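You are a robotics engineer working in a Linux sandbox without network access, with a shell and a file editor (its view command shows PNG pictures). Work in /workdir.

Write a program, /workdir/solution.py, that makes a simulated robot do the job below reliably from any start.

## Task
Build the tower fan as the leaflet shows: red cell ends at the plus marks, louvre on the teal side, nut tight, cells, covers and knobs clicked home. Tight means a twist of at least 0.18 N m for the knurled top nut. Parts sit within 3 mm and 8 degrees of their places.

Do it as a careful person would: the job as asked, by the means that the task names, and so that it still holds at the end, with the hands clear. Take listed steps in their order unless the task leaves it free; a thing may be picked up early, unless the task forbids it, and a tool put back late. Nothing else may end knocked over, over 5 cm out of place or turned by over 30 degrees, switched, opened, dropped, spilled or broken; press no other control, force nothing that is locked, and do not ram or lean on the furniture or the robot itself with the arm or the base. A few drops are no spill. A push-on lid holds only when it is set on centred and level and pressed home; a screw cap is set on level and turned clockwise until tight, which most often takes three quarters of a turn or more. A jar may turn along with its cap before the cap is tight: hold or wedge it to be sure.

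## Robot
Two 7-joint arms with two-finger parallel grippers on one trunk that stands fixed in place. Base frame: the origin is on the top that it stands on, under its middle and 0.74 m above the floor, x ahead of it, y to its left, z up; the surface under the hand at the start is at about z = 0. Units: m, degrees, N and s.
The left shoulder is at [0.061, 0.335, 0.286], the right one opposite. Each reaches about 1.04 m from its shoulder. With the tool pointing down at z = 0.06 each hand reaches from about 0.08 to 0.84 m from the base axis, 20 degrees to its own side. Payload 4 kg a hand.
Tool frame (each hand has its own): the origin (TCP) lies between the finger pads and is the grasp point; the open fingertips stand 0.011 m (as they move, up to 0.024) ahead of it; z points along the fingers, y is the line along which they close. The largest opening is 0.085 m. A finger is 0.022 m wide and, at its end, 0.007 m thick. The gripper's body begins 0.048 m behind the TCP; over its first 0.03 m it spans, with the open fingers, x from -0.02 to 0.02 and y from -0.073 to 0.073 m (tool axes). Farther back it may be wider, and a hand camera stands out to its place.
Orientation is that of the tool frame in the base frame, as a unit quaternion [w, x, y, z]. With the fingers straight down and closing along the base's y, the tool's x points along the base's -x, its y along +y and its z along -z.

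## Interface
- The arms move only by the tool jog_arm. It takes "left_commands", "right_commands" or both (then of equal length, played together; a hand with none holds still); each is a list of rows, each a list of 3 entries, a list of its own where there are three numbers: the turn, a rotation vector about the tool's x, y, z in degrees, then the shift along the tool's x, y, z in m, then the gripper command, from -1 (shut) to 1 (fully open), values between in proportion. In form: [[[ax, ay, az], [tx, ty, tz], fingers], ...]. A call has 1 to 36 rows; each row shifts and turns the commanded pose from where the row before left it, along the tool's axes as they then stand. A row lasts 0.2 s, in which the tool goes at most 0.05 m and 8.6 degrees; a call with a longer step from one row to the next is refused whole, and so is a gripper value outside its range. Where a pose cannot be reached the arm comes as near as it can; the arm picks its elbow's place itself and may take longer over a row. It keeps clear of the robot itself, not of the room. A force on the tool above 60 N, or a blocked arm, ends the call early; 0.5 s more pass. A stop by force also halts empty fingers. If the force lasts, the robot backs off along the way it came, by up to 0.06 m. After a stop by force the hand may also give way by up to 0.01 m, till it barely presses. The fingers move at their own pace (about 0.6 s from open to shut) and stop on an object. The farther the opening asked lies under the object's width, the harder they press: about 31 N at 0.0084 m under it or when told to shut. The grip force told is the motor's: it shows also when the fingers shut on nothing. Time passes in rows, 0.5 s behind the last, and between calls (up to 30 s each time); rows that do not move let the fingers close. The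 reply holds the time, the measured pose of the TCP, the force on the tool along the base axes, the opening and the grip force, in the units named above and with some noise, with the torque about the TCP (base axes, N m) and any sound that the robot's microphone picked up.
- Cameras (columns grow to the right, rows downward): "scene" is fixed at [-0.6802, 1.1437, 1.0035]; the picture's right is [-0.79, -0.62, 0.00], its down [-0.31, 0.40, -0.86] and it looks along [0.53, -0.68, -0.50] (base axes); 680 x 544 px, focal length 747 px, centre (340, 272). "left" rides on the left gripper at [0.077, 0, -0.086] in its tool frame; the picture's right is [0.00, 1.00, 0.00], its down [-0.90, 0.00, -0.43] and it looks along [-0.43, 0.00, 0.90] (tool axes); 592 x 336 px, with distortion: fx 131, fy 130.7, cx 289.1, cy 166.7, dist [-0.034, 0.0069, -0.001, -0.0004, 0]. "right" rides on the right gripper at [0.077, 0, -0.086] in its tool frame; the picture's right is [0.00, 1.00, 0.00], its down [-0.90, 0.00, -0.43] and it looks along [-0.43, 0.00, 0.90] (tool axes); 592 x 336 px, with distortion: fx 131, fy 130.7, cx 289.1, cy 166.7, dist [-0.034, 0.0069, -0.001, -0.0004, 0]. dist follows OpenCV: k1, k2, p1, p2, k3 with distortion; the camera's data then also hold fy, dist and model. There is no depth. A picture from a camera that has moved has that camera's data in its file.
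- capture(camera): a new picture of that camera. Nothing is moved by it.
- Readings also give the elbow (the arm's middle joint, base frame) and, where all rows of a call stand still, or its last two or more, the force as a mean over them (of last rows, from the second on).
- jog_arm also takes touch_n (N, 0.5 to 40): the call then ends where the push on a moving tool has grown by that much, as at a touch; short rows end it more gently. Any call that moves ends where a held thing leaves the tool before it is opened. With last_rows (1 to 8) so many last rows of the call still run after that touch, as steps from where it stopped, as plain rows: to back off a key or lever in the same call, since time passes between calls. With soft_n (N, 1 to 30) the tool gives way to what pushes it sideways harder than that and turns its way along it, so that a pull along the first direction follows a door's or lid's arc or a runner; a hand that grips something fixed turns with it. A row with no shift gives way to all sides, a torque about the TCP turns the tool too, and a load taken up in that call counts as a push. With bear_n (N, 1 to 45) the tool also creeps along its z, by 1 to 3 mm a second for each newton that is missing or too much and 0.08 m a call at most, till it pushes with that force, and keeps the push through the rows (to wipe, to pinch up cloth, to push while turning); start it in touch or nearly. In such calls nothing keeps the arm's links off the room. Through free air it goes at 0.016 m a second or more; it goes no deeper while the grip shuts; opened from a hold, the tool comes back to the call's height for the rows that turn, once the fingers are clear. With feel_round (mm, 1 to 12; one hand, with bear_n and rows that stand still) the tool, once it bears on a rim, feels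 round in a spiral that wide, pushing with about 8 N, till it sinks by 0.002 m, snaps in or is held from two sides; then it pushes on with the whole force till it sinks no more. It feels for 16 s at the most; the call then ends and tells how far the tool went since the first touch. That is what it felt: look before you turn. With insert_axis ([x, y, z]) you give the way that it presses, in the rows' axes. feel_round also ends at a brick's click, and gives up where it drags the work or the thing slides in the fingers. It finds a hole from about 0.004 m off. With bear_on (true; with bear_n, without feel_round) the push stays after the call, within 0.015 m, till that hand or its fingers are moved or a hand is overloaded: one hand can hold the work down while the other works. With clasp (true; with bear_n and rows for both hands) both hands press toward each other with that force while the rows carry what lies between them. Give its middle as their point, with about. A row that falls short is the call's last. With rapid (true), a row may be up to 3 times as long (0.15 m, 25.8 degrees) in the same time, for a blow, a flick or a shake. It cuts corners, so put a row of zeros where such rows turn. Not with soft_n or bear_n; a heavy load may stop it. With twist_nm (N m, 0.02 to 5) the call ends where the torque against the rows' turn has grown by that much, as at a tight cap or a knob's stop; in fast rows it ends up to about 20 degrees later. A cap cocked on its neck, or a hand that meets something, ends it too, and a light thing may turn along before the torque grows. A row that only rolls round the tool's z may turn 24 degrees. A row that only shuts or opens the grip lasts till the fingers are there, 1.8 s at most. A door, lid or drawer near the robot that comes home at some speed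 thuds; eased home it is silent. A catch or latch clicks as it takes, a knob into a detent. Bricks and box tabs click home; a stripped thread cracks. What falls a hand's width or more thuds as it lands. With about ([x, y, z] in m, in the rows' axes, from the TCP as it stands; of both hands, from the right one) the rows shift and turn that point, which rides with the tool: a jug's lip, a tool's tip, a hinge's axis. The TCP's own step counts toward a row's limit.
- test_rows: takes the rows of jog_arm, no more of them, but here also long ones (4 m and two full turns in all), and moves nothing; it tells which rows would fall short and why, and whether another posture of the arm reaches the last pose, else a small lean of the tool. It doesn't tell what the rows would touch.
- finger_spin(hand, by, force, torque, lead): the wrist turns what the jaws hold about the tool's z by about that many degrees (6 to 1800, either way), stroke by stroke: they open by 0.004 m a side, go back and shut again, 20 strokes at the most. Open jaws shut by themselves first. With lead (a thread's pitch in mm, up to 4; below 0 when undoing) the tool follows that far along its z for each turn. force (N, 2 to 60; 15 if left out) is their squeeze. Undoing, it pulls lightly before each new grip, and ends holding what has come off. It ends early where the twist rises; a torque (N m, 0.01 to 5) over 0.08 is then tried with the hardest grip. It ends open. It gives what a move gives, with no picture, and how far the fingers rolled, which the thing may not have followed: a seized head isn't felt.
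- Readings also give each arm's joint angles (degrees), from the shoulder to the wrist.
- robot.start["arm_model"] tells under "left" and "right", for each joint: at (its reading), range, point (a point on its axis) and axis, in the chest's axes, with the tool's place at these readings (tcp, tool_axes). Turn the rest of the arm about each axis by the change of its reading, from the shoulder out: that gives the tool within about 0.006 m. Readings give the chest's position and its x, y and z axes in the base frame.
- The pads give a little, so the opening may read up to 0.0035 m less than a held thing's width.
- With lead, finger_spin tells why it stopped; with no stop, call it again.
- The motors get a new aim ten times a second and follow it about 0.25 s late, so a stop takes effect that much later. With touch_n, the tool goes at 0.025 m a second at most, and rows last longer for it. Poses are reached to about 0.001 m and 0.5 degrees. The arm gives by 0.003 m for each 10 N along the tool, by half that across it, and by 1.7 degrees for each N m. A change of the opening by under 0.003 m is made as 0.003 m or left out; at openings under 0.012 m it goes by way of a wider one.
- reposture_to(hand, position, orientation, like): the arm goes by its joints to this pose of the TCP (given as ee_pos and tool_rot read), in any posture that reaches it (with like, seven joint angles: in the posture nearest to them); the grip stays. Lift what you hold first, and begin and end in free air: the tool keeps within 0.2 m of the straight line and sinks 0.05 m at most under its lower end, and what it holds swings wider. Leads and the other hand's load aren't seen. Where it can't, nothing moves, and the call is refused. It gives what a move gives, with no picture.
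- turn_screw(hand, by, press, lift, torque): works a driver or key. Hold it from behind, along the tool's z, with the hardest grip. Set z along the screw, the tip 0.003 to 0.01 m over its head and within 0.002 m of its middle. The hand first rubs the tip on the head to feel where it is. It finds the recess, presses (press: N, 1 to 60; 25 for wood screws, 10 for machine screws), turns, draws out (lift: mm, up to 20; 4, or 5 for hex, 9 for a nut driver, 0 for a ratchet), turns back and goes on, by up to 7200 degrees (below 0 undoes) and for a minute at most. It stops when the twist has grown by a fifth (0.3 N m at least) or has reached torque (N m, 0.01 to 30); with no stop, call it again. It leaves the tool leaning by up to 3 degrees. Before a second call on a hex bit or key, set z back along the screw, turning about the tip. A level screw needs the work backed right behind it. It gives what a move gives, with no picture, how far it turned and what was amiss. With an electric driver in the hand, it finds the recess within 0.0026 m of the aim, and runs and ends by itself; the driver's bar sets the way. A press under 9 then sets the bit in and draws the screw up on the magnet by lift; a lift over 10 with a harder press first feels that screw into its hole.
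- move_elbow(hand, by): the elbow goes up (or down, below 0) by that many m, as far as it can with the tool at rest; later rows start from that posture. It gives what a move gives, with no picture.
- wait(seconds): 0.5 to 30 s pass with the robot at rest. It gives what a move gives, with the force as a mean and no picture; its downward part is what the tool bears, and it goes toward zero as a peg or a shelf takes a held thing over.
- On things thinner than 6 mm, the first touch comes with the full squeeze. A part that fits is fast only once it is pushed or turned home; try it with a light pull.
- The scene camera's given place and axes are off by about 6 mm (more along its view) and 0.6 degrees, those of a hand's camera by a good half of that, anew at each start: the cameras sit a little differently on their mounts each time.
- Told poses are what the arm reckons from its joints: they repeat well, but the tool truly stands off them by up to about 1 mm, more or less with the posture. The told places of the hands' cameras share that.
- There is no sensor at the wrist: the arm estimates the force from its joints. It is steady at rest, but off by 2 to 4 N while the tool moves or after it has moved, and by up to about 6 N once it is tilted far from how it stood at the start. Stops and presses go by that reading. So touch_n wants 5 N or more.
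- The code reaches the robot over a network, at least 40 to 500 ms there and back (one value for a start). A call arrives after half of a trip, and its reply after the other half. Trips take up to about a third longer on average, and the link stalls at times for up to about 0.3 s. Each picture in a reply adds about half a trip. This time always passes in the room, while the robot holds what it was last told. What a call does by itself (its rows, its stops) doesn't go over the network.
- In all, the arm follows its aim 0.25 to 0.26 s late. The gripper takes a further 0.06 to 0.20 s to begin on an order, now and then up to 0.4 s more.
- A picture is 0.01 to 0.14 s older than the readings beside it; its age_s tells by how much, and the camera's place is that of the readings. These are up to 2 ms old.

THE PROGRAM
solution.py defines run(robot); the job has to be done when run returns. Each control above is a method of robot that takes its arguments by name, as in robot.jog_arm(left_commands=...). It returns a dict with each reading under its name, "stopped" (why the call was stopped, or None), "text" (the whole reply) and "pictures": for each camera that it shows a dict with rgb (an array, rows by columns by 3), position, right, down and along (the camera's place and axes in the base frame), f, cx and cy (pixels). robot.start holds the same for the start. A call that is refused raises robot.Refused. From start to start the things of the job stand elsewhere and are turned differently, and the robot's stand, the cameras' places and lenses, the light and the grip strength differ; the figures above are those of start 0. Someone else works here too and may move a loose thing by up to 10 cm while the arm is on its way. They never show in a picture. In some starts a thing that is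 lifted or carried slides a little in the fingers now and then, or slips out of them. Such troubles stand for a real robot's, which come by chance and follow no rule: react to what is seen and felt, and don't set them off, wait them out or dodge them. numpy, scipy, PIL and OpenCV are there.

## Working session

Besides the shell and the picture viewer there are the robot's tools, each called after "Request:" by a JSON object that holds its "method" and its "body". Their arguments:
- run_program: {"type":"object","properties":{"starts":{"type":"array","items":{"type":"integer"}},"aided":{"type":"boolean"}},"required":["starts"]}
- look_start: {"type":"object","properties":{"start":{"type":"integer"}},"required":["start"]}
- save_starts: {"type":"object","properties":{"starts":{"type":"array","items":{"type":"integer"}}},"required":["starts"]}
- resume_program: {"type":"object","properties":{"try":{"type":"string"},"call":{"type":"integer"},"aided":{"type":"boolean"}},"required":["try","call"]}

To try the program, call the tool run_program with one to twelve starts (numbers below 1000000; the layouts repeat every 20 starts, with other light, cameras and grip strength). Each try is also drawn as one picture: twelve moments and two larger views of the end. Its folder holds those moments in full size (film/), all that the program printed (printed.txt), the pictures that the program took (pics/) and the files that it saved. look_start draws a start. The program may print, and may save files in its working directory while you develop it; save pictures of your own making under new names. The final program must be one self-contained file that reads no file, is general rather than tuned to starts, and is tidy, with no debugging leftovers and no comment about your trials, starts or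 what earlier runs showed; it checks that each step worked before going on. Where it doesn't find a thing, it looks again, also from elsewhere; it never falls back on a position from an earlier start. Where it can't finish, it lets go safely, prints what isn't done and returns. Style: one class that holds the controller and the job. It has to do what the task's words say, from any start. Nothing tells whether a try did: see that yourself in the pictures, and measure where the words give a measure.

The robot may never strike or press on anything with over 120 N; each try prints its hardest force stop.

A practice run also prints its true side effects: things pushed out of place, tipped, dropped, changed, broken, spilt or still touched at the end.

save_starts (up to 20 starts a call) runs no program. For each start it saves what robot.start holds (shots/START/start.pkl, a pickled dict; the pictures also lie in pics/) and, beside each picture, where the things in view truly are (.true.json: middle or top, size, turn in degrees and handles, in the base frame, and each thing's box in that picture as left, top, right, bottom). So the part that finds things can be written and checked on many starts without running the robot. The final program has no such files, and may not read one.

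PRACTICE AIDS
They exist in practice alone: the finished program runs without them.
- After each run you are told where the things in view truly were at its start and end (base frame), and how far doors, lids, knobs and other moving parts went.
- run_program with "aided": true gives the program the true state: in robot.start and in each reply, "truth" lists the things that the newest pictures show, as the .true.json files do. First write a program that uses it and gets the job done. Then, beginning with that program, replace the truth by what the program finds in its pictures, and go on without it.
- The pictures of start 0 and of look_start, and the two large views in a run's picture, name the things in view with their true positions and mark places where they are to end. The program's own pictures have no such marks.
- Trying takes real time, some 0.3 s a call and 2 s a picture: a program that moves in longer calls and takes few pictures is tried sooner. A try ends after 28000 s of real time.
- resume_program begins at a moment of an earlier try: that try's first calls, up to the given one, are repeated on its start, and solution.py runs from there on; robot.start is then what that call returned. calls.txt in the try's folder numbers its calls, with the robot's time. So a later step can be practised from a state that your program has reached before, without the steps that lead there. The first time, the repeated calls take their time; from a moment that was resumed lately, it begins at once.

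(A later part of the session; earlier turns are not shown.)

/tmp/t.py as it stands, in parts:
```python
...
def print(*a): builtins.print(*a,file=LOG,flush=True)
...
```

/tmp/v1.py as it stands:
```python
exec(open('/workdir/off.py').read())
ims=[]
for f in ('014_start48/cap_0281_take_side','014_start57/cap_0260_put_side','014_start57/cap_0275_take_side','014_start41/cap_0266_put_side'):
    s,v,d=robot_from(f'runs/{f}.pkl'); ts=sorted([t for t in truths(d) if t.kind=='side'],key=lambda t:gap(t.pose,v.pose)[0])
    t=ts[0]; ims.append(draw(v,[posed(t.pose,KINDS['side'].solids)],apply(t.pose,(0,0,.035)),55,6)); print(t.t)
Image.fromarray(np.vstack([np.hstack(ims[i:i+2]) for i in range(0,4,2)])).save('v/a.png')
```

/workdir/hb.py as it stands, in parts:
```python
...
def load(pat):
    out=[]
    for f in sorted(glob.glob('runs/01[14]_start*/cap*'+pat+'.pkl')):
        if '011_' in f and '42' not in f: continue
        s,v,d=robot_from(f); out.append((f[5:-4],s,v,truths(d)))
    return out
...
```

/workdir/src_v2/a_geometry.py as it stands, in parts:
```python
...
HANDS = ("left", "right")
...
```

```bash
cd /workdir && cat src/m_plan.py src/n_handling.py src/o_job.py src/z_run.py
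```

```text
    # ------------------------------------------------------------ choosing grips and places

    def put_way(self, hand, kind, in_hand, width, goals, solids, near):
        """The best way down to one of the goals for a part that is held as `in_hand` tells."""
        paths = []
        for goal in goals:
            bottom = limits_of(posed(goal, KINDS[kind].solids))[0][2]
            lift = 0.05 if kind == "base" else max(CARRY_HEIGHT - bottom, 0.04)
            ends = [turn @ inverse(in_hand) for turn in KINDS[kind].turns]
            paths += [line(raised(goal, lift), goal, 7) @ end for end in ends if (goal @ end)[2, 2] < 0.2]
        return best_way(self.arms[hand], paths, hand_beads(loosened(width)), solids, near)

    def take_way(self, hand, part, grip, solids):
        """The best way to a grip, with the fingers wide open if there is room; the way and the opening."""
        targets = [part.pose @ turn @ grip.pose for turn in KINDS[part.kind].turns]
        paths = [way_down(at) for at in targets if at[2, 2] < -0.3 and abs(at[2, 1]) < 0.5]
        for play in (16 * MM, 8 * MM):
            opening = min(grip.width + play, WIDEST)
            way = best_way(self.arms[hand], paths, hand_beads(opening), solids, self.rests[hand])
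            if way:
                return way, opening
        return None, None

    def plan(self, part, goals, grips):
        """The hand, grip and way that take a part up so that it can be put at one of the goals, or None."""
        best = None
        solids = {hand: self.obstacles(hand, part, resting=True) for hand in HANDS}
        body = posed(part.pose, KINDS[part.kind].solids)
        for grip, hand in itertools.product(sorted(grips, key=lambda g: g.cost), HANDS):
            if best and grip.cost + 1 >= best.cost:
                break
            take, opening = self.take_way(hand, part, grip, solids[hand] + body)
            if take and (not best or grip.cost + take.cost < best.cost):
                put = self.put_way(hand, part.kind, inverse(grip.pose), grip.width, goals, solids[hand], take.joints)
                if put and (not best or grip.cost + take.cost + put.cost < best.cost):
                    best = Plan(hand, part, grip, opening, take, grip.cost + take.cost + put.cost)
        return best

    def has_room(self, pose, limit):
        """Whether the parts still to come can be built in, at a cost under `limit`, on a base at `pose`."""
        solids = {hand: self.obstacles(hand, self.base, *self.riders(self.base), resting=True) for hand in HANDS}
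        tower = bulk(Thing("base", pose))
        for step in STEPS:
            goals = [raised(pose @ step.seat, step.release)]
            ways = (self.put_way(hand, step.kind, inverse(grip.pose), grip.width, goals, solids[hand] + tower,
                                 self.rests[hand]) for grip in KINDS[step.kind].grips for hand in HANDS)
            if not self.seated(step) and not any(way and way.cost < limit for way in ways):
                return False
            tower += bulk(Thing(step.kind, pose @ step.seat))
        return True

    def free_places(self, thing, margin):
        """Places on the table in front of the robot where a thing can stand, and how much room each has round it."""
        places = lattice(((0.15, 0.39), (-0.3, 0.3)), 0.012)[::5, ::5].reshape(-1, 3)
        solids = self.others(thing, *self.riders(thing)) + self.room[1:] + MAST + [column(a) for a in self.arms.values()]
        room = clearance(solids, places[:, None], np.array([np.linalg.norm(KINDS[thing.kind].solids[0].half)]), 0.1)
        return places[room > margin, :2], room[room > margin]

    def open_places(self, part, rest):
        """Poses just over the table for a part that is to rest in the given way with much room round it."""
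        places, room = self.free_places(part, 0.005)
        merit = room.round(2) - 0.05 * np.linalg.norm(places - (0.27, 0), axis=1) + self.rng.normal(0, 0.005, len(room))
        kind, yaw = KINDS[part.kind], yaw_of(self.base.pose)
        is_round = len(kind.turns) >= len(ROUND) and abs(rest[2, 2]) > 0.9
        return [standing(x, y, LEEWAY, yaw + turn) @ resting(kind, rest) for x, y in places[np.argsort(-merit)[:12:3]]
                for turn in range(0, 360, 360 if is_round else 60)]

    # ------------------------------------------------------------ taking and letting go

    def take(self, parts, goals, spare=False):
        """Takes up one of the parts in a grip that suits the goals. False if there is no such grip."""
        for _ in range(3):
            plans = (self.plan(part, goals, spare_grips(part) if spare else KINDS[part.kind].grips) for part in parts)
            plan = min(filter(None, plans), key=lambda p: p.cost, default=None)
            if plan is None:
                return False
            path = self.hover(plan.hand, plan.part, plan.opening, plan.way)
            if path is not None:
                self.grasp(plan, path)
                return True
        raise Setback(f"the {parts[0].kind} keeps moving")

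    def hover(self, hand, part, opening, way):
        """Brings a hand over a part and looks. Gives the way's poses by that look, or None if it needs a new way."""
        planned = part.pose
        self.make_way_for(hand)
        if opening < self.jaws[hand]:
            self.set_jaws(hand, opening)
        self.travel(hand, way.joints)
        self.jaws[hand] = opening
        self.move(hand, way.poses[1], rest=3)
        self.aim_at(part, self.look(hand))
        length, angle = gap(planned, part.pose)
        if length < 7 * MM and angle < 8:
            return part.pose @ inverse(planned) @ way.poses
        self.move(hand, way.poses[0])
        return None

    def grasp(self, plan, path):
        hand, part, grip = plan.hand, plan.part, plan.grip
        self.move(hand, path[1])
        self.move(hand, path[-1], touch_n=12, rest=1)
        self.set_jaws(hand, 0)
        if abs(self.opening(hand) - grip.width) > 4 * MM:
            self.set_jaws(hand, plan.opening)
            raise Setback(f"the {part.kind} is not between the fingers")
        self.held = SimpleNamespace(hand=hand, part=part, width=self.opening(hand), in_hand=inverse(grip.pose),
                                    grasped=inverse(grip.pose), spread=LEANING_HOLD if part.host else SQUARE_HOLD)
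        part.host = None
        self.move(hand, path[1], pace=0.015)
        self.move(hand, path[0], rest=2)

    def load_pose(self):
        return self.tool(self.held.hand) @ self.held.in_hand

    def lower(self, height, force, pace):
        """Lowers the part in hand straight down to a height, or until it pushes with `force`."""
        hand = self.held.hand
        return self.jog(hand, raised(self.aim[hand], height - self.load_pose()[2, 3]), touch_n=force, pace=pace)

    def let_go(self, clear):
        """Opens the fingers a little and rises to the height `clear`."""
        hold, hand, self.held = self.held, self.held.hand, None
        self.set_jaws(hand, loosened(hold.width))
        self.move(hand, raised(self.aim[hand], 0.025), pace=0.01)
        self.move(hand, raised(self.aim[hand], max(clear - self.aim[hand][2, 3], 0)), rest=2)

    def way_for_load(self, goals):
        hold, hand = self.held, self.held.hand
        return self.put_way(hand, hold.part.kind, hold.in_hand, hold.width, goals,
                            self.obstacles(hand, resting=True), self.joints(hand))

    def carry_to(self, goals):
        """Carries the part in hand to the start of its way down to one of the goals, and gives that way."""
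        hand, way = self.held.hand, self.way_for_load(goals)
        if way is None:
            raise Setback(f"there is no way to put the {self.held.part.kind} down")
        self.make_way_for(hand)
        self.travel(hand, way.joints)
        self.move(hand, way.poses[0], rest=2)
        return way

    def set_down(self, goals):
        """Sets the part in hand down on the table, from one of the goals, which are just over it."""
        hand, part = self.held.hand, self.held.part
        way = self.carry_to(goals)
        goal = raised(way.poses[-1] @ self.held.in_hand, -LEEWAY)
        self.move(hand, raised(way.poses[-1], 0.04))
        self.lower(goal[2, 3] - 5 * MM, 7, 0.002)
        self.note(part, righted(KINDS[part.kind], goal))
        self.let_go(way.poses[-1][2, 3] + 0.06)
        if not self.spot(part, [self.look(hand)], 0.05):
            raise Setback(f"the {part.kind} does not lie where it was put")

    def put_aside(self):
        """Sets the part in hand down in the open, upright if that can be done."""
        part = self.held.part
        choices = (self.open_places(part, rest) for rest in KINDS[part.kind].rests)
        self.set_down(next(filter(self.way_for_load, choices), []))

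    def bring_out(self, parts, seat):
        """Sets a part that no grip takes to its seat down where one does, or at least turns it that way."""
        name, kind = parts[0].kind, KINDS[parts[0].kind]
        for rest in kind.rests:
            goals = self.open_places(parts[0], rest)
            if rest is kind.rests[0]:
                handy = (goal for goal in goals if self.plan(Thing(name, raised(goal, -LEEWAY)), [seat], kind.grips))
                goals = list(itertools.islice(handy, 6))
            if goals and self.take(parts, goals, spare=True):
                return self.set_down(goals)
        raise Setback(f"the {name} cannot be reached")

    def fetch(self, step):
        """Takes up a part for a step, in a grip in which it can be built in."""
        for _ in range(4):
            parts = [thing for thing in self.things if thing.kind == step.kind and not thing.step]
            if not parts:
                raise Setback(f"the {step.name} is not to be seen")
            seat = raised(self.base.pose @ step.seat, step.release)
            if self.take(parts, [seat]):
                return
            self.bring_out(parts, seat)
        raise Setback(f"no grip suits the {step.name}")

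    # ------------------------------------------------------------ building a part in

    def line_up(self, step):
        """Brings the part in hand to just over its way in, by sight. Gives the height at which the hand is clear."""
        hold, hand = self.held, self.held.hand
        for _ in range(3):
            way = self.carry_to([raised(self.base.pose @ step.seat, step.release)])
            seat = inverse(self.base.pose) @ raised(way.poses[-1], -step.release) @ hold.in_hand
            view = self.look(hand)
            if self.check_hold(view) & self.check_host(self.base, view):
                break
        else:
            raise Setback("the base keeps moving")
        goal = raised(self.base.pose @ seat, step.entry + 6 * MM) @ inverse(hold.in_hand)
        for _ in range(3):
            self.move(hand, raised(goal, max(self.aim[hand][2, 3] - goal[2, 3], 0)))
            self.move(hand, goal, touch_n=10, rest=2)
            view = self.look(hand)
            if not self.check_hold(view) & self.check_host(self.base, view):
                raise Setback("the part and the base are no longer lined up")
            goal = raised(self.base.pose @ seat, step.entry + 6 * MM) @ inverse(hold.in_hand)
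            length, angle = gap(self.aim[hand], goal)
            if length < 2.5 * MM and angle < 1.5:
                break
        self.move(hand, goal, rest=1)
        return way.poses[0][2, 3]

    def insert(self, step):
        """Lowers the part into its guides, feeling for them if it meets a rim."""
        hand, home = self.held.hand, (self.base.pose @ step.seat)[2, 3]
        self.clicked = False
        for attempt in range(3):
            self.lower(home + step.release + MM, 8, 0.004)
            if self.clicked or self.load_pose()[2, 3] < home + step.slack:
                return
            if attempt < 2:
                self.jog(hand, rest=2, bear_n=12, feel_round=4, insert_axis=(-self.aim[hand][2, :3]).tolist())
        raise Setback(f"the {step.name} does not go in")

    def press(self, part, force):
        """Presses on a part in its seat with the shut fingers. Gives how far over its place it then sits."""
        poses, costs = presses(part.step)
        for _ in range(3):
            paths = [way_down(at) for at in self.base.pose @ poses]
            ways = {hand: best_way(self.arms[hand], paths, hand_beads(0), self.obstacles(hand, part, resting=True),
                                   self.joints(hand), costs) for hand in HANDS}
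            hand = min(filter(ways.get, HANDS), key=lambda side: ways[side].cost, default=None)
            path = self.hover(hand, part, 0, ways[hand]) if hand else None
            if path is not None:
                self.move(hand, path[1])
                self.jog(hand, raised(path[-1], -force * GIVE - 6 * MM), touch_n=force, pace=0.002)
                excess = self.tool(hand)[2, 3] - path[-1][2, 3]
                self.move(hand, path[1], pace=0.015)
                self.move(hand, path[0])
                return excess
        raise Setback(f"the {part.step.name} cannot be pressed")

    def press_home(self, part):
        """Presses a part till it clicks, or till it is down if it has no catch."""
        step = part.step
        for force in (step.push, step.push + 10):
            excess = self.press(part, force)
            if self.clicked and step.push == CLICK or abs(excess) < 3.5 * MM and step.push < CLICK:
                return
            if excess < -3.5 * MM:
                self.things.remove(part)
                raise Setback(f"the {step.name} is not in its place")
        self.seat(part, raised(step.seat, excess))
        raise Setback(f"the {step.name} does not go home")

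    def twist(self, hand, by, torque):
        """Turns the nut on, and gives the twist that it has met."""
        text = self.order("finger_spin", hand=hand, by=by, force=20, torque=torque, lead=1.0)["text"]
        self.aim[hand] = self.tool(hand)
        slipping = re.search(r"at about ([\d.]+) N m", text)
        return torque if "rose to the torque" in text else float(slipping[1]) if slipping else 0.0

    def tighten_nut(self):
        """Runs the nut down its thread, then tightens it. Whether it has twice met the twist that it needs."""
        hand = self.held.hand
        self.jaws[hand] = loosened(self.held.width)
        if not any(self.twist(hand, 1080, 0.07) for _ in range(4)):
            return False
        tight = (None for _ in range(8) if self.twist(hand, 120, NUT_TORQUE) > NUT_TORQUE_NEEDED + 0.02)
        return len(list(itertools.islice(tight, 2))) == 2

    def seat(self, part, seat, step=None):
        """Takes note that a part sits on the base; with a step, in its place."""
        part.host, part.seat, part.step, part.pose = self.base, seat, step, self.base.pose @ seat

    def seated(self, step):
        return next((thing for thing in self.things if thing.step is step), None)

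    def build_in(self, step):
        if not self.seated(step):
            if not self.held:
                self.fetch(step)
            part, clear = self.held.part, self.line_up(step)
            self.insert(step)
            if step.kind == "nut" and not self.tighten_nut():
                self.seat(part, inverse(self.base.pose) @ self.load_pose())
            else:
                self.seat(part, step.seat, step)
            self.let_go(clear)
            if not part.step:
                raise Setback("the nut does not get tight")
        if step.push:
            self.press_home(self.seated(step))

    # ------------------------------------------------------------ the job

    def make_room(self):
        """Moves the base, as little as will do, if the hands lack room round it."""
        if self.has_room(self.base.pose, 3.5):
            return
        places = self.free_places(self.base, -0.01)[0]
        places = places[np.argsort(np.linalg.norm(places - self.base.pose[:2, 3], axis=1))][::3]
        for limit, (x, y) in itertools.product((2, 3.5), places):
            goal = standing(x, y, LEEWAY, yaw_of(self.base.pose))
            if self.has_room(goal, limit) and self.take([self.base], [goal]):
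                return self.set_down([goal])

    def rise(self):
        """Lifts both hands straight up, clear of everything on the table."""
        for hand in HANDS:
            goal = raised(self.aim[hand], max(0.34 - self.aim[hand][2, 3], 0))
            goal[0, 3] = min(goal[0, 3], 0.4)
            self.jog(hand, raised(self.aim[hand], goal[2, 3] - self.aim[hand][2, 3]), goal, pace=0.02)

    def recover(self, attempt):
        """Gets the hands clear after a setback. A part in hand gets a second try, else all is looked at afresh."""
        self.rise()
        if self.held and attempt % 2 and self.held.part is not self.base:
            return
        if self.held and self.held.part.kind not in dict(RACKED):
            self.put_aside()
        if self.walls_seen:
            views = self.survey(afresh=True)
            self.find_fixtures(views)
            self.find_parts(views)
            if not self.held:
                self.make_room()

    def persist(self, name, action, *arguments):
        """Tries an action until it works, a few times at most."""
        for attempt in range(8):
            try:
                if attempt:
                    self.recover(attempt)
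                return action(*arguments)
            except Setback as setback:
                print(f"{name}: {setback}")
        raise Setback(f"{name} failed")

    def withdraw(self):
        """Puts down what is still in hand and takes both hands out of the way."""
        for _ in range(3):
            with suppress(Setback):
                self.rise()
                if self.held:
                    self.put_aside()
                for hand in HANDS:
                    self.travel(hand, self.rests[hand])
                return

    def build(self):
        todo = list(STEPS)
        try:
            self.rise()
            self.persist("looking round", self.get_bearings)
            self.persist("making room", self.make_room)
            while todo:
                self.persist(todo[0].name, self.build_in, todo[0])
                todo.pop(0)
        except Setback:
            print("Not done:", ", ".join(step.name for step in todo))
        self.withdraw()


def run(robot):
    FanBuilder(robot).build()
```

```bash
cd /workdir && cat tails/log.py; ls tails; cat tails/full.py; cat off.py; cat rep.sh seg.sh dev.sh build.sh; ls runs
```

```text
import pickle, time, os, sys, builtins, re, traceback
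LOG=open('log.txt','w')
def print(*a): builtins.print(*a,file=LOG,flush=True)
NAMES={'tower base':'base','ring motor':'motor','top plate':'plate','impeller drum':'drum','grooved side':'side','slatted louvre':'louvre','intake mesh':'mesh','knurled top nut':'nut','tower cell':'cell','cell cover':'cover','fluted knob':'knob'}
def R(a,n=1,k=1000): return (np.asarray(a)*k).round(n).tolist()
def short(t):
    t=re.sub(r'(left|right) joints allow a turn.*','',t); t=re.sub(r'stopped in row.*the force on the tool changed by as much as was asked.*','TOUCH',t)
    return re.sub(r'\s+',' ',' '.join(l for l in t.split('\n') if not re.match(r'(left|right)_|chest|clock',l)))[:400]
class Spy:
    def __init__(s,robot): s.r=robot; s.start=robot.start; s.Refused=robot.Refused; s.calls=0; s.last=None
    def __getattr__(s,name):
        def call(**a):
            s.calls+=1; s.last=getattr(s.r,name)(**a); return s.last
        return call
_fit=fit_shape
FITS=[]
def fit_shape(*a,**k):
    f=_fit(*a,**k); FITS.append(f); return f
_sighting=sighting
SIGHTS=[]
def sighting(*a,**k):
    f=_sighting(*a,**k); SIGHTS.append(f); return f
class Logged(FanBuilder):
    verbose=False; tag='survey'; truth=(); t_grasp=0; nominal=None
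    def order(self, control, **a):
        try: r=FanBuilder.order(self,control,**a)
        except Refusal as e: print('  REFUSED',self.robot.calls,control,R(a.get('position',[0]),0),a.get('like') and np.round(a['like']).tolist(),self.held and self.held.part.kind,str(e)[-60:]); raise
        except Setback as e:
            h=a.get('hand') or ('left' if 'left_commands' in a else 'right')
            print('  LOST',self.robot.calls,control,R(self.state[h+'_ee_pos'],0),'after',round(self.state['clock']-self.t_grasp,1),'s',short(self.state['text'])[:70]); raise
        h=a.get('hand') or ('left' if 'left_commands' in a else 'right')
        if self.verbose or r['stopped'] or 'heard' in r['text']:
            print('  #',self.robot.calls,control,{k:v for k,v in a.items() if 'commands' not in k and k not in('like','orientation','position','insert_axis')},R(r[h+'_ee_pos']),'z',self.held and R(self.load_pose()[2,3]),'F',r[h+'_contact_force'],'Tz',r[h+'_torque'][2],'w',r[h+'_gripper_width'],'|',short(r['text']))
        return r
    def state_dict(self):
        return dict(things=[(t.kind,t.pose,t.host and self.things.index(t.host),t.seat) for t in self.things],steps=[t.step and t.step.name for t in self.things],room=[tuple(s) for s in self.room],walls_seen=self.walls_seen,
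            held=self.held and dict(vars(self.held),part=self.things.index(self.held.part)),bias=dict(self.bias),aim=dict(self.aim),jaws=dict(self.jaws),mounts=dict(self.mounts),arms={h:tuple(a) for h,a in self.arms.items()})
    def restore(self,d):
        self.things=[Thing(k,p,h,s) for k,p,h,s in d['things']]
        for t in self.things: t.host=None if t.host is None else self.things[t.host]
        for t,n in zip(self.things,d.get('steps',[])): t.step=next((s for s in STEPS if s.name==n),None)
        self.base=next((t for t in self.things if t.kind=='base'),None); self.room=[Solid(*r) for r in d['room']]; self.walls_seen=d['walls_seen']
        self.held=d['held'] and SimpleNamespace(**dict(d['held'],part=self.things[d['held']['part']]))
        for k in ('bias','aim','jaws','mounts'): setattr(self,k,dict(d[k]))
    def look(self,hand):
        v=FanBuilder.look(self,hand); r=self.robot.last; d=dict(r['pictures'][hand]); t=r.get('truth') or []
        self.truth=t['things'] if isinstance(t,dict) else t
        d.update(truth=self.truth,read={k:v for k,v in self.state.items() if k not in('pictures','truth','arm_model')},hand=hand,tag=self.tag,mount=self.mounts[hand],**self.state_dict())
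        pickle.dump(d,open(f'cap_{self.robot.calls:04d}_{self.tag}.pkl','wb'))
        return v
    def err(self,kind,pose):
        c=[t for t in self.truth if NAMES.get(t['name'])==kind]
        if not c: return ''
        P=[standing(*t['centre'][:2],t['centre'][2]-(0.076 if kind=='base' else 0),t['yaw']) for t in c]; k=int(np.argmin([gap(p,pose)[0] for p in P]))
        n=len(KINDS[kind].turns); per=360 if kind=='base' else 360/n
        return f"err {R(pose[:3,3]-P[k][:3,3])} yaw {0 if per<90 else round((yaw_of(pose)-c[k]['yaw']+per/2)%per-per/2,1)} tilt {tilt_of(pose):.1f}/{c[k]['tilt']}"
    def check_hold(self,view):
        g=self.held.grasped; n=len(FITS); h=self.held
        try: return FanBuilder.check_hold(self,view)
        finally: e=h.in_hand@inverse(g); print('  hold',self.robot.calls,[round(f.support,2) for f in FITS[n:]],FITS[n].count,'moved',R(h.in_hand[:3,3]-g[:3,3]),R(rotation_vector(e[:3,:3]),1,57.3),self.err(h.part.kind,view.told@inverse(CAMERA)@h.in_hand),'| nominal',self.nominal is not None and self.err(h.part.kind,view.told@inverse(CAMERA)@self.nominal)[4:])
    def check_host(self,host,view):
        b=host.pose; n=len(FITS)
        try: return FanBuilder.check_host(self,host,view)
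        finally: print('  tower' if host is self.base else '  rack',self.robot.calls,round(FITS[n].support,2),FITS[n].count,'moved',R(host.pose[:3,3]-b[:3,3]),self.err(host.kind,host.pose))
    def press(self,part,force):
        self.tag='press_'+part.kind; e=FanBuilder.press(self,part,force); print('  pressed',part.kind,force,'excess',R(e),'clicked',self.clicked); return e
    def bring_out(self,parts,seat):
        print('  BRING_OUT',self.robot.calls,[(R(p.pose[:3,3],0),round(tilt_of(p.pose))) for p in parts]); return FanBuilder.bring_out(self,parts,seat)
    def set_down(self,goals):
        p=self.held.part; FanBuilder.set_down(self,goals); print('  set down',p.kind,R(p.pose[:3,3],0),self.err(p.kind,p.pose))
    def aim_at(self,part,view):
        b=part.pose; n=len(FITS); m=len(SIGHTS)
        try: FanBuilder.aim_at(self,part,view)
        finally: part.step or print('  aim',self.robot.calls,part.kind,[round(f.support,2) for f in FITS[n:n+2]],[round(f.score,2) for f in SIGHTS[m:]],'moved',R(part.pose[:3,3]-b[:3,3]),self.err(part.kind,part.pose))
    def grasp(self,plan,path):
        hand,part,grip=plan[:3]; print('  grasp',hand,'pitch',round(np.degrees(np.arcsin(path[-1][2,0]))),R(part.pose[:3,3],0),'w',R(grip.width,0),R(plan.opening,0),'cost',round(plan.cost,1)); self.t_grasp=self.state['clock']; self.nominal=inverse(grip.pose); FanBuilder.grasp(self,plan,path); self.tag='put_'+part.kind
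    def take(self,parts,*a,**k):
        self.tag='take_'+parts[0].kind; return FanBuilder.take(self,parts,*a,**k)
    def survey(self,*a,**k):
        self.tag='survey'; return FanBuilder.survey(self,*a,**k)
    def circle_base(self,*a):
        self.tag='spin'; return FanBuilder.circle_base(self,*a)
    def insert(self,step):
        self.verbose=True; print('  home',R((self.base.pose@step.seat)[2,3])); return FanBuilder.insert(self,step)
    def let_go(self,*a):
        self.verbose=False; self.tag='after_'+self.held.part.kind; return FanBuilder.let_go(self,*a)
    def recover(self,*a):
        self.verbose=False; print('  RECOVER',self.robot.calls); return FanBuilder.recover(self,*a)
    def find_parts(self,views):
        FanBuilder.find_parts(self,views); print('  things',' '.join(f'{t.kind}({t.pose[0,3]*1000:.0f},{t.pose[1,3]*1000:.0f}'+(f',t{tilt_of(t.pose):.0f})' if tilt_of(t.pose)>10 else ')') for t in self.things if t.host is not self.base),'MISSING',[k for k in SEARCH_ORDER if self.missing(k)])
    def persist(self,name,*a):
        pickle.dump(self.state_dict(),open(f'state_{self.robot.calls:04d}.pkl','wb'))
        print('==',name,'call',self.robot.calls,'clock',self.state['clock'],'cpu',round(time.process_time())); return FanBuilder.persist(self,name,*a)
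common.py
full.py
log.py
n1.py
x1.py
x2.py
def run(robot):
    s=Logged(Spy(robot))
    try: s.build(); print('END',s.robot.calls,s.state['clock'])
    except Exception: print(traceback.format_exc()); raise
import sys,time,pickle,glob,os
for f in sorted(glob.glob('/workdir/src/[a-j]_*.py')): exec(compile(open(f).read(),f,'exec'))
from PIL import Image
from dev import tile
NAMES={'tower base':'base','ring motor':'motor','top plate':'plate','impeller drum':'drum','grooved side':'side','slatted louvre':'louvre','intake mesh':'mesh','knurled top nut':'nut','tower cell':'cell','cell cover':'cover','fluted knob':'knob','slotted block':'rack'}
def R(a,n=1,k=1000): return (np.asarray(a)*k).round(n).tolist()
def loadv(f,mounts=None):
    d=pickle.load(open(f,'rb')); h=d['hand']; rd=d['read']; S=list(MAST)
    for o in HANDS: S+=arm_solids(Arm(*d['arms'][o]),np.radians(rd[o+'_joint angles']))[:3 if o==h else None]
    m=mounts[h] if mounts else d['mount']
    return make_view(h,d,m,rd[h+'_gripper_width'],S),d
def truths(d):
    t=d['truth']; t=t['things'] if isinstance(t,dict) else t
    return [SimpleNamespace(kind=NAMES[u['name']],t=u,pose=standing(*u['centre'][:2],u['centre'][2]-(0.076 if 'base' in u['name'] else 0),u['yaw'])) for u in t if u['name'] in NAMES]
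def draw(view,sets,centre=None,size=50,zoom=4,others=()):
    c=project(view,centre if centre is not None else sets[0][0].pose[:3,3]); x0,y0=int(c[0]-size),int(c[1]-size)
    M=np.array([[zoom,0,(-x0+.5)*zoom-.5],[0,zoom,(-y0+.5)*zoom-.5]],float)
    im=cv2.warpAffine(view.image,M,(2*size*zoom,)*2,flags=cv2.INTER_CUBIC).clip(0,255).astype(np.uint8)
    for S,col in zip(sets,[(255,0,255),(255,255,0),(0,255,255)]*9):
        p,_,rim=visible_outline(view,S,list(others))
        for q,r in zip(project(view,p)@M[:,:2].T+M[:,2],rim): cv2.circle(im,(int(q[0]*16),int(q[1]*16)),12 if r else 6,col,-1,cv2.LINE_AA,4)
    return im
def cal(run,tags=('spin',)):
    V=[loadv(f,{h:np.zeros(6) for h in HANDS}) for f in sorted(glob.glob(run+'/cap*.pkl')) if any(t in f for t in tags)]
    out={}
    for h in HANDS:
        vs=[v for v,d in V if v.hand==h]; b=[t for v,d in V if v.hand==h for t in truths(d) if t.kind=='base'][-1]
        B=KINDS['base'].solids
        m,p,s=fit_mount(vs,B,b.pose,posed(b.pose,KINDS['base'].extras)); out[h]=(m,p,s,b.pose)
    return out

def mounts(run):
    f=run+'/mounts.pk'
    if not os.path.exists(f): o=cal(run,('spin','survey') if '010' in run or '009' in run else ('survey','take_base')); pickle.dump({h:o[h][0] for h in HANDS},open(f,'wb'))
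    return pickle.load(open(f,'rb'))
def alltruth(V):
    out=[]
    for v,d in V:
        for t in truths(d):
            if not any(u.kind==t.kind and gap(u.pose,t.pose)[0]<0.004 for u in out): out.append(t)
    return out

def robot_from(f):
    """FanBuilder with the state stored in a capture."""
    src=''.join(open(g).read() for g in sorted(glob.glob('/workdir/src/[k-y]_*.py')))
    if 'FanBuilder' not in globals(): exec(compile(src,'cls','exec'),globals())
    d=pickle.load(open(f,'rb')); s=FanBuilder.__new__(FanBuilder); s.state=d.get('read'); s.arms={h:Arm(*a) for h,a in d['arms'].items()}
    s.things=[Thing(k,p,h,e) for k,p,h,e in d['things']]
    for t in s.things: t.host=None if t.host is None else s.things[t.host]
    for t,n in zip(s.things,d.get('steps',[])): t.step=next((x for x in STEPS if x.name==n),None)
    s.base=next((t for t in s.things if t.kind=='base'),None); s.room=[Solid(*r) for r in d['room']]; s.walls_seen=d['walls_seen']
    s.held=d['held'] and SimpleNamespace(**dict(d['held'],part=s.things[d['held']['part']]))
    for k in ('bias','aim','jaws','mounts'): setattr(s,k,dict(d[k]))
    s.rng=np.random.default_rng(0); s.rests={h:s.rest_posture(h) for h in HANDS}
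    if 'hand' not in d: return s,None,d
    s.robot=SimpleNamespace(capture=lambda camera:dict(pictures={camera:d}))
    return s,s.look(d['hand']),d
#!/bin/bash
# rep.sh RUN : setbacks per start
for d in runs/$1_start*; do echo "--- $d"; grep -E "^[a-zA-Z]|LOST|REFUSED|Error|force on the tool pa" $d/log.txt | grep -v "^==" | cut -c1-${2:-110} | uniq -c | sed 's/^ *1 //; s/^ *//'; done
#!/bin/bash
# seg.sh RUN_START 'from' nlines
sed -n "/== $2/,\$p" runs/$1/log.txt | grep -v "  things" | sed 's/jog_arm//; s/tilt/t/g; s/the [a-z]* tool went since the first touch/went/; s/[{}]//g; s/ | nominal/ |nom/'"; s/'//g" | cut -c1-${4:-175} | head -${3:-30}
#!/bin/bash
cd /workdir; cat tails/log.py tails/${1:-full}.py > /tmp/t.py && ./build.sh /tmp/t.py
#!/bin/bash
cd /workdir; cat src/[a-y]_*.py ${1:-src/z_run.py} > solution.py; python -m py_compile solution.py
002_start15
003_start15
004_start10
005_start15
006_start3
007_start15
008_start15
009_start0
009_start1
009_start14
009_start8
010_start22
010_start23
010_start24
010_start25
010_start26
010_start27
010_start29
010_start30
010_start32
010_start33
010_start36
010_start37
011_start40
011_start41
011_start42
011_start43
011_start48
011_start55
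011_start56
011_start57
012_start42
013_start42
014_start40
014_start41
014_start43
014_start44
014_start45
014_start46
014_start47
014_start48
014_start49
014_start55
014_start56
014_start57
015_start41
015_start43
015_start45
015_start48
015_start50
015_start51
015_start52
015_start53
015_start54
015_start55
015_start56
015_start57
```

View /workdir/start0/pics/000_scene.png

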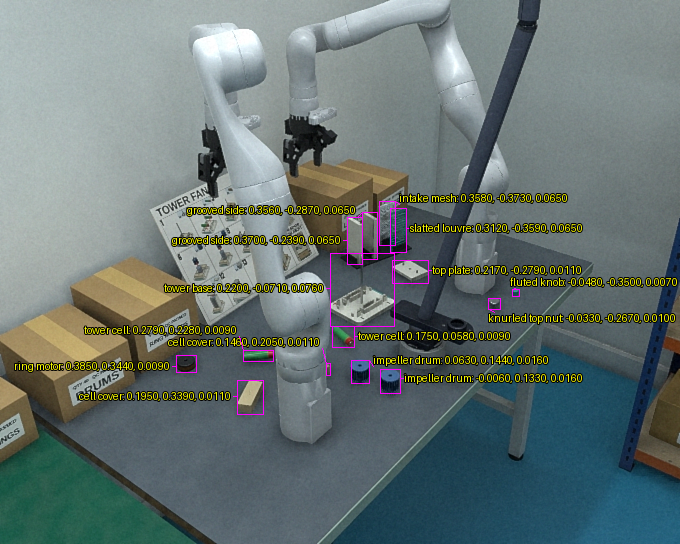

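```bash
cd /workdir && cp -r src src_v3 && ./rep.sh 015; ls runs/015_start43 | head -20; ls runs/015_start43/film; cat v1.py; cat ins.py
```

```text
--- runs/015_start41
louvre: the louvre is not in its place
5 louvre: the louvre is not to be seen
2 louvre: the louvre is not where it was
Not done: louvre, mesh, top plate, nut, first knob, second knob
END 717 1565.7
--- runs/015_start43
third drum: the left hand fell short
END 586 1483.4
--- runs/015_start45
second cell: the cell is not between the fingers
2 first side: the first side does not go in
LOST 605 jog_arm [252.0, -238.0, 187.0] after 11.2 s  heard: thud stopped in row 9 (left hand): the held thi
first knob: the knob has left the fingers
second knob: the second knob does not go home
END 800 1822.5
--- runs/015_start48
REFUSED 113 reposture_to [450.0, -199.0, 313.0] [77.0, 28.0, 10.0, 91.0, -121.0, -39.0, -46.0] cell posture_
REFUSED 114 reposture_to [374.0, -381.0, 279.0] [77.0, 40.0, 4.0, 78.0, -119.0, -23.0, -52.0] cell posture_t
REFUSED 115 reposture_to [356.0, -358.0, 219.0] [81.0, 45.0, 4.0, 73.0, -129.0, -39.0, -94.0] cell posture_t
REFUSED 116 reposture_to [339.0, -296.0, 295.0] [79.0, 33.0, -1.0, 82.0, -128.0, -43.0, -66.0] cell posture_
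second cell: the left arm finds no free way
mesh: the mesh is not in its place
mesh: the mesh is not to be seen
mesh: the mesh is not where it was
mesh: the mesh is not to be seen
mesh: the mesh cannot be reached
2 mesh: the mesh is not to be seen
mesh: the mesh cannot be reached
Not done: mesh, top plate, nut, first knob, second knob
END 781 1668.3
--- runs/015_start50
mesh: the mesh is not in its place
2 mesh: the mesh cannot be reached
REFUSED 513 reposture_to [3.0, -304.0, 340.0] [-141.0, -42.0, 12.0, 122.0, 8.0, 99.0, -67.0] None posture_to
REFUSED 516 reposture_to [3.0, -304.0, 340.0] [-141.0, -42.0, 12.0, 122.0, 8.0, 99.0, -67.0] None posture_to
REFUSED 519 reposture_to [3.0, -304.0, 340.0] [-141.0, -42.0, 12.0, 122.0, 8.0, 99.0, -67.0] None posture_to
REFUSED 523 reposture_to [3.0, -304.0, 340.0] [-141.0, -42.0, 12.0, 122.0, 8.0, 99.0, -67.0] None posture_to
3 mesh: the mesh cannot be reached
2 mesh: the mesh is not to be seen
Not done: mesh, top plate, nut, first knob, second knob
END 730 1605.0
--- runs/015_start51
second cell: the cell is not where it was
3 second cell: the second cell does not go home
louvre: the louvre is not in its place
3 louvre: the louvre is not to be seen
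louvre: the louvre is not where it was
louvre: the louvre is not to be seen
2 louvre: the louvre is not where it was
Not done: louvre, mesh, top plate, nut, first knob, second knob
END 1074 2620.0
--- runs/015_start52
END 526 1376.5
--- runs/015_start53
first side: the first side does not go in
louvre: the louvre is not in its place
3 louvre: the louvre is not to be seen
louvre: the louvre cannot be reached
3 louvre: the louvre is not to be seen
Not done: louvre, mesh, top plate, nut, first knob, second knob
END 730 1732.0
--- runs/015_start54
8 looking round: the base is not to be seen
Not done: first cell, second cell, first cover, second cover, ring motor, first drum, second drum, third drum,
END 252 465.4
--- runs/015_start55
ring motor: the motor does not sit right in the fingers
first side: the side does not sit right in the fingers
LOST 440 jog_arm [203.0, -28.0, 220.0] after 11.2 s  heard: thud stopped in row 6 (left hand): the held thin
nut: the nut has left the fingers
2 nut: the nut is not to be seen
5 nut: the nut is not where it was
Not done: nut, first knob, second knob
END 827 1868.5
--- runs/015_start56
looking round: the base does not show alike in all pictures
second cell: the second cell does not go home
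second cell: the cell is not between the fingers
second cell: the second cell does not go in
5 second cell: there is no way to put the cell down
Not done: second cell, first cover, second cover, ring motor, first drum, second drum, third drum, first side,
END 322 741.4
--- runs/015_start57
louvre: the louvre is not in its place
7 louvre: the louvre is not to be seen
Not done: louvre, mesh, top plate, nut, first knob, second knob
END 715 1757.8
calls.txt
cap_0006_survey.pkl
cap_0010_survey.pkl
cap_0015_survey.pkl
cap_0018_survey.pkl
cap_0022_survey.pkl
cap_0026_survey.pkl
cap_0030_survey.pkl
cap_0033_survey.pkl
cap_0036_spin.pkl
cap_0038_spin.pkl
cap_0040_spin.pkl
cap_0042_spin.pkl
cap_0048_spin.pkl
cap_0050_spin.pkl
cap_0052_spin.pkl
cap_0054_spin.pkl
cap_0058_take_base.pkl
cap_0071_after_base.pkl
cap_0074_take_cell.pkl
00_0s.png
01_49s.png
02_98s.png
03_165s.png
04_236s.png
05_333s.png
06_465s.png
07_662s.png
08_925s.png
09_1084s.png
10_1283s.png
11_1484s.png
exec(open('/workdir/off.py').read())
# v1.py size zoom files... : crops round the base/held part, with the model
size,zoom=int(sys.argv[1]),int(sys.argv[2]); ims=[]
for f in sys.argv[3:]:
    f,_,c=f.partition('@'); s,v,d=robot_from(glob.glob('runs/'+f+'*')[0])
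    c=np.array(eval(c))*MM if c else apply(s.base.pose,[0,0,.02])
    ims.append(draw(v,[],c,size,zoom))
tile(ims,min(int(os.environ.get('C',4)),len(ims)),'v/a.png')
import sys,re,glob
# ins.py RUN kind : per insertion, last in-hand/tower errors in base axes, heights
import numpy as np
for f in sorted(glob.glob(f'runs/{sys.argv[1]}*/log.txt')):
    cur=None; rows=[]
    for l in open(f):
        if l.startswith('=='): cur=l.split(' call')[0][3:]
        if not cur or sys.argv[2] not in cur: continue
        if l.startswith('  grasp'): g=l.split()[3]
        if l.startswith('  hold'): h=l
        if l.startswith('  tower'): t=l
        if l.startswith('  home'):
            home=float(l.split()[1]); v=lambda s:np.array(eval(re.search(r'err (\[.*?\])',s)[1]))
            try: e=v(t)-v(h)
            except TypeError: e=np.zeros(3)
            import pickle
            c=pickle.load(open(glob.glob(f[:-7]+'cap_%04d*'%int(t.split()[1]))[0],'rb')); B=[p for k,p,_,_ in c['things'] if k=='base'][0]
            rows.append(f"\n{f[14:16]} {cur[:3]} p{g} off {(e@B[:3,:3]).round(1).tolist()}")
        m=re.match(r"  # \d+ \w+ (\{.*?\}).* z ([\d.]+) F",l)
        if m and rows: 
            w=re.search(r'touch: (\[.*?\])',l); rows.append(f" {'f' if 'feel' in m[1] else ''}{float(m[2])-home:.1f}{(np.array(eval(w[1]))@B[:3,:3]*1000)[:2].round(0).astype(int).tolist() if w else ''}")
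        if l.startswith('  pressed'): rows.append(f" P{l.split()[4]}{l.split()[6][0]}")
    print(''.join(rows),end='')
```

```bash
cd /workdir && export OMP_NUM_THREADS=1 OPENBLAS_NUM_THREADS=1 && cat > n1.py <<'EOF'
exec(open('/workdir/off.py').read())
import re
for run in sorted(glob.glob('runs/015*')+glob.glob('runs/014*')):
    L=open(run+'/log.txt').read().split('\n'); out={h:[] for h in HANDS}; hand=None
    for l in L:
        if l.startswith('  grasp'): hand=l.split()[1]
        m=re.match(r'  hold \d+ \[([\d.]+)',l)
        if m: out[hand].append(float(m[1]))
    s=run[5:]
    for h in HANDS:
        fs=[f for f in sorted(glob.glob(run+'/cap_*spin*'))]; 
        ds=[d for d in (pickle.load(open(f,'rb')) for f in fs) if d['hand']==h][:2]
        if not ds: continue
        im=ds[0]['rgb'].astype(np.float32).mean(2); g=cv2.GaussianBlur(im,(0,0),.5)
        gr=np.hypot(cv2.Sobel(g,-1,1,0),cv2.Sobel(g,-1,0,1))/8
        noise=np.median(np.abs(im-cv2.GaussianBlur(im,(0,0),1.5)))
        s+=f" | {h[0]} med {np.median(im):.0f} g99 {np.percentile(gr,99):.0f} n {noise:.1f} sup {np.median(out[h] or [0]):.2f} min {min(out[h] or [0]):.2f}"
    print(s)
EOF
python n1.py; cat f1.py
```

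```text
014_start40 | l med 79 g99 34 n 1.4 sup 0.72 min 0.55 | r med 89 g99 28 n 1.1 sup 0.69 min 0.56
014_start41 | l med 94 g99 34 n 1.5 sup 0.66 min 0.40 | r med 119 g99 25 n 0.9 sup 0.69 min 0.34
014_start43 | l med 107 g99 57 n 2.0 sup 0.77 min 0.75 | r med 112 g99 40 n 2.0 sup 0.00 min 0.00
014_start44 | l med 104 g99 43 n 0.9 sup 0.73 min 0.54 | r med 113 g99 33 n 1.5 sup 0.71 min 0.58
014_start45 | l med 110 g99 44 n 0.7 sup 0.70 min 0.66 | r med 119 g99 30 n 0.9 sup 0.00 min 0.00
014_start46 | l med 121 g99 47 n 1.4 sup 0.73 min 0.70 | r med 119 g99 40 n 0.9 sup 0.75 min 0.46
014_start47 | l med 85 g99 31 n 1.7 sup 0.65 min 0.57 | r med 90 g99 30 n 0.6 sup 0.72 min 0.56
014_start48 | l med 85 g99 36 n 1.1 sup 0.63 min 0.49 | r med 92 g99 40 n 1.4 sup 0.64 min 0.37
014_start49 | l med 108 g99 43 n 1.4 sup 0.71 min 0.68 | r med 113 g99 35 n 0.9 sup 0.74 min 0.59
014_start55 | l med 59 g99 20 n 0.7 sup 0.52 min 0.15 | r med 73 g99 25 n 0.6 sup 0.59 min 0.40
014_start56 | l med 133 g99 46 n 0.8 sup 0.70 min 0.66 | r med 129 g99 42 n 0.9 sup 0.74 min 0.07
014_start57 | l med 101 g99 37 n 1.6 sup 0.57 min 0.48 | r med 109 g99 35 n 1.2 sup 0.69 min 0.49
015_start41 | l med 86 g99 32 n 1.4 sup 0.69 min 0.56 | r med 120 g99 25 n 0.9 sup 0.69 min 0.68
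015_start43 | l med 107 g99 57 n 2.0 sup 0.74 min 0.64 | r med 112 g99 40 n 2.0 sup 0.65 min 0.54
015_start45 | l med 104 g99 42 n 0.7 sup 0.69 min 0.61 | r med 119 g99 30 n 0.9 sup 0.61 min 0.49
015_start48 | l med 97 g99 40 n 1.1 sup 0.61 min 0.52 | r med 90 g99 39 n 1.4 sup 0.71 min 0.58
015_start50 | l med 96 g99 40 n 1.0 sup 0.71 min 0.56 | r med 112 g99 31 n 0.8 sup 0.69 min 0.63
015_start51 | l med 92 g99 33 n 0.6 sup 0.46 min 0.23 | r med 90 g99 35 n 1.1 sup 0.67 min 0.54
015_start52 | l med 124 g99 48 n 1.8 sup 0.69 min 0.56 | r med 114 g99 50 n 1.2 sup 0.71 min 0.66
015_start53 | l med 99 g99 48 n 1.2 sup 0.76 min 0.69 | r med 117 g99 47 n 0.8 sup 0.72 min 0.59
015_start54
015_start55 | l med 59 g99 20 n 0.7 sup 0.45 min 0.29 | r med 73 g99 25 n 0.6 sup 0.62 min 0.40
015_start56 | l med 128 g99 42 n 0.7 sup 0.68 min 0.65 | r med 118 g99 39 n 0.8 sup 0.64 min 0.30
015_start57 | l med 113 g99 40 n 1.6 sup 0.58 min 0.42 | r med 112 g99 36 n 1.2 sup 0.64 min 0.55
exec(open('/workdir/off.py').read())
fs=sorted(glob.glob('runs/015_start54/cap*survey.pkl'))[:8]; L=[robot_from(f) for f in fs]; s=L[0][0]; V=[v for _,v,_ in L]
b=[t for _,_,d in L for t in truths(d) if t.kind=='base'][0].pose; K=KINDS['base']
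P=likely_poses(V,K,np.eye(4),WORKTOP,MAST,5); print([(R(p[:2,3],0),round(yaw_of(p))) for p in P],R(b[:2,3]),yaw_of(b))
vs=nearest_views(V,b,6); fit=fit_shape(vs,K.solids,b,(3,3,0,0,0,3),posed(b,K.extras)); print(fit.support,likeness(vs,K,fit.pose))
for colour,points,w in stencils(K,b):
    sh,seen=colour_share(vs,points[w>0],colour); sh2,_=colour_share(vs,points[w<0],colour) if (w<0).any() else ([0],0); print(colour,np.mean(sh).round(2),np.mean(sh2).round(2),seen.mean().round(2))
for v in vs: print(v.hand,gap(v.pose,b)[0].__round__(2),np.median(sample(v.tint,project(v,apply(b,[[x,y,.0137] for x in(-.045,.045,0) for y in (-.02,.02,.055)]))),0).round(2))
tile([v.image.clip(0,255).astype(np.uint8)[:,100:500] for v in vs[:4]],2,'v/a.png')
```

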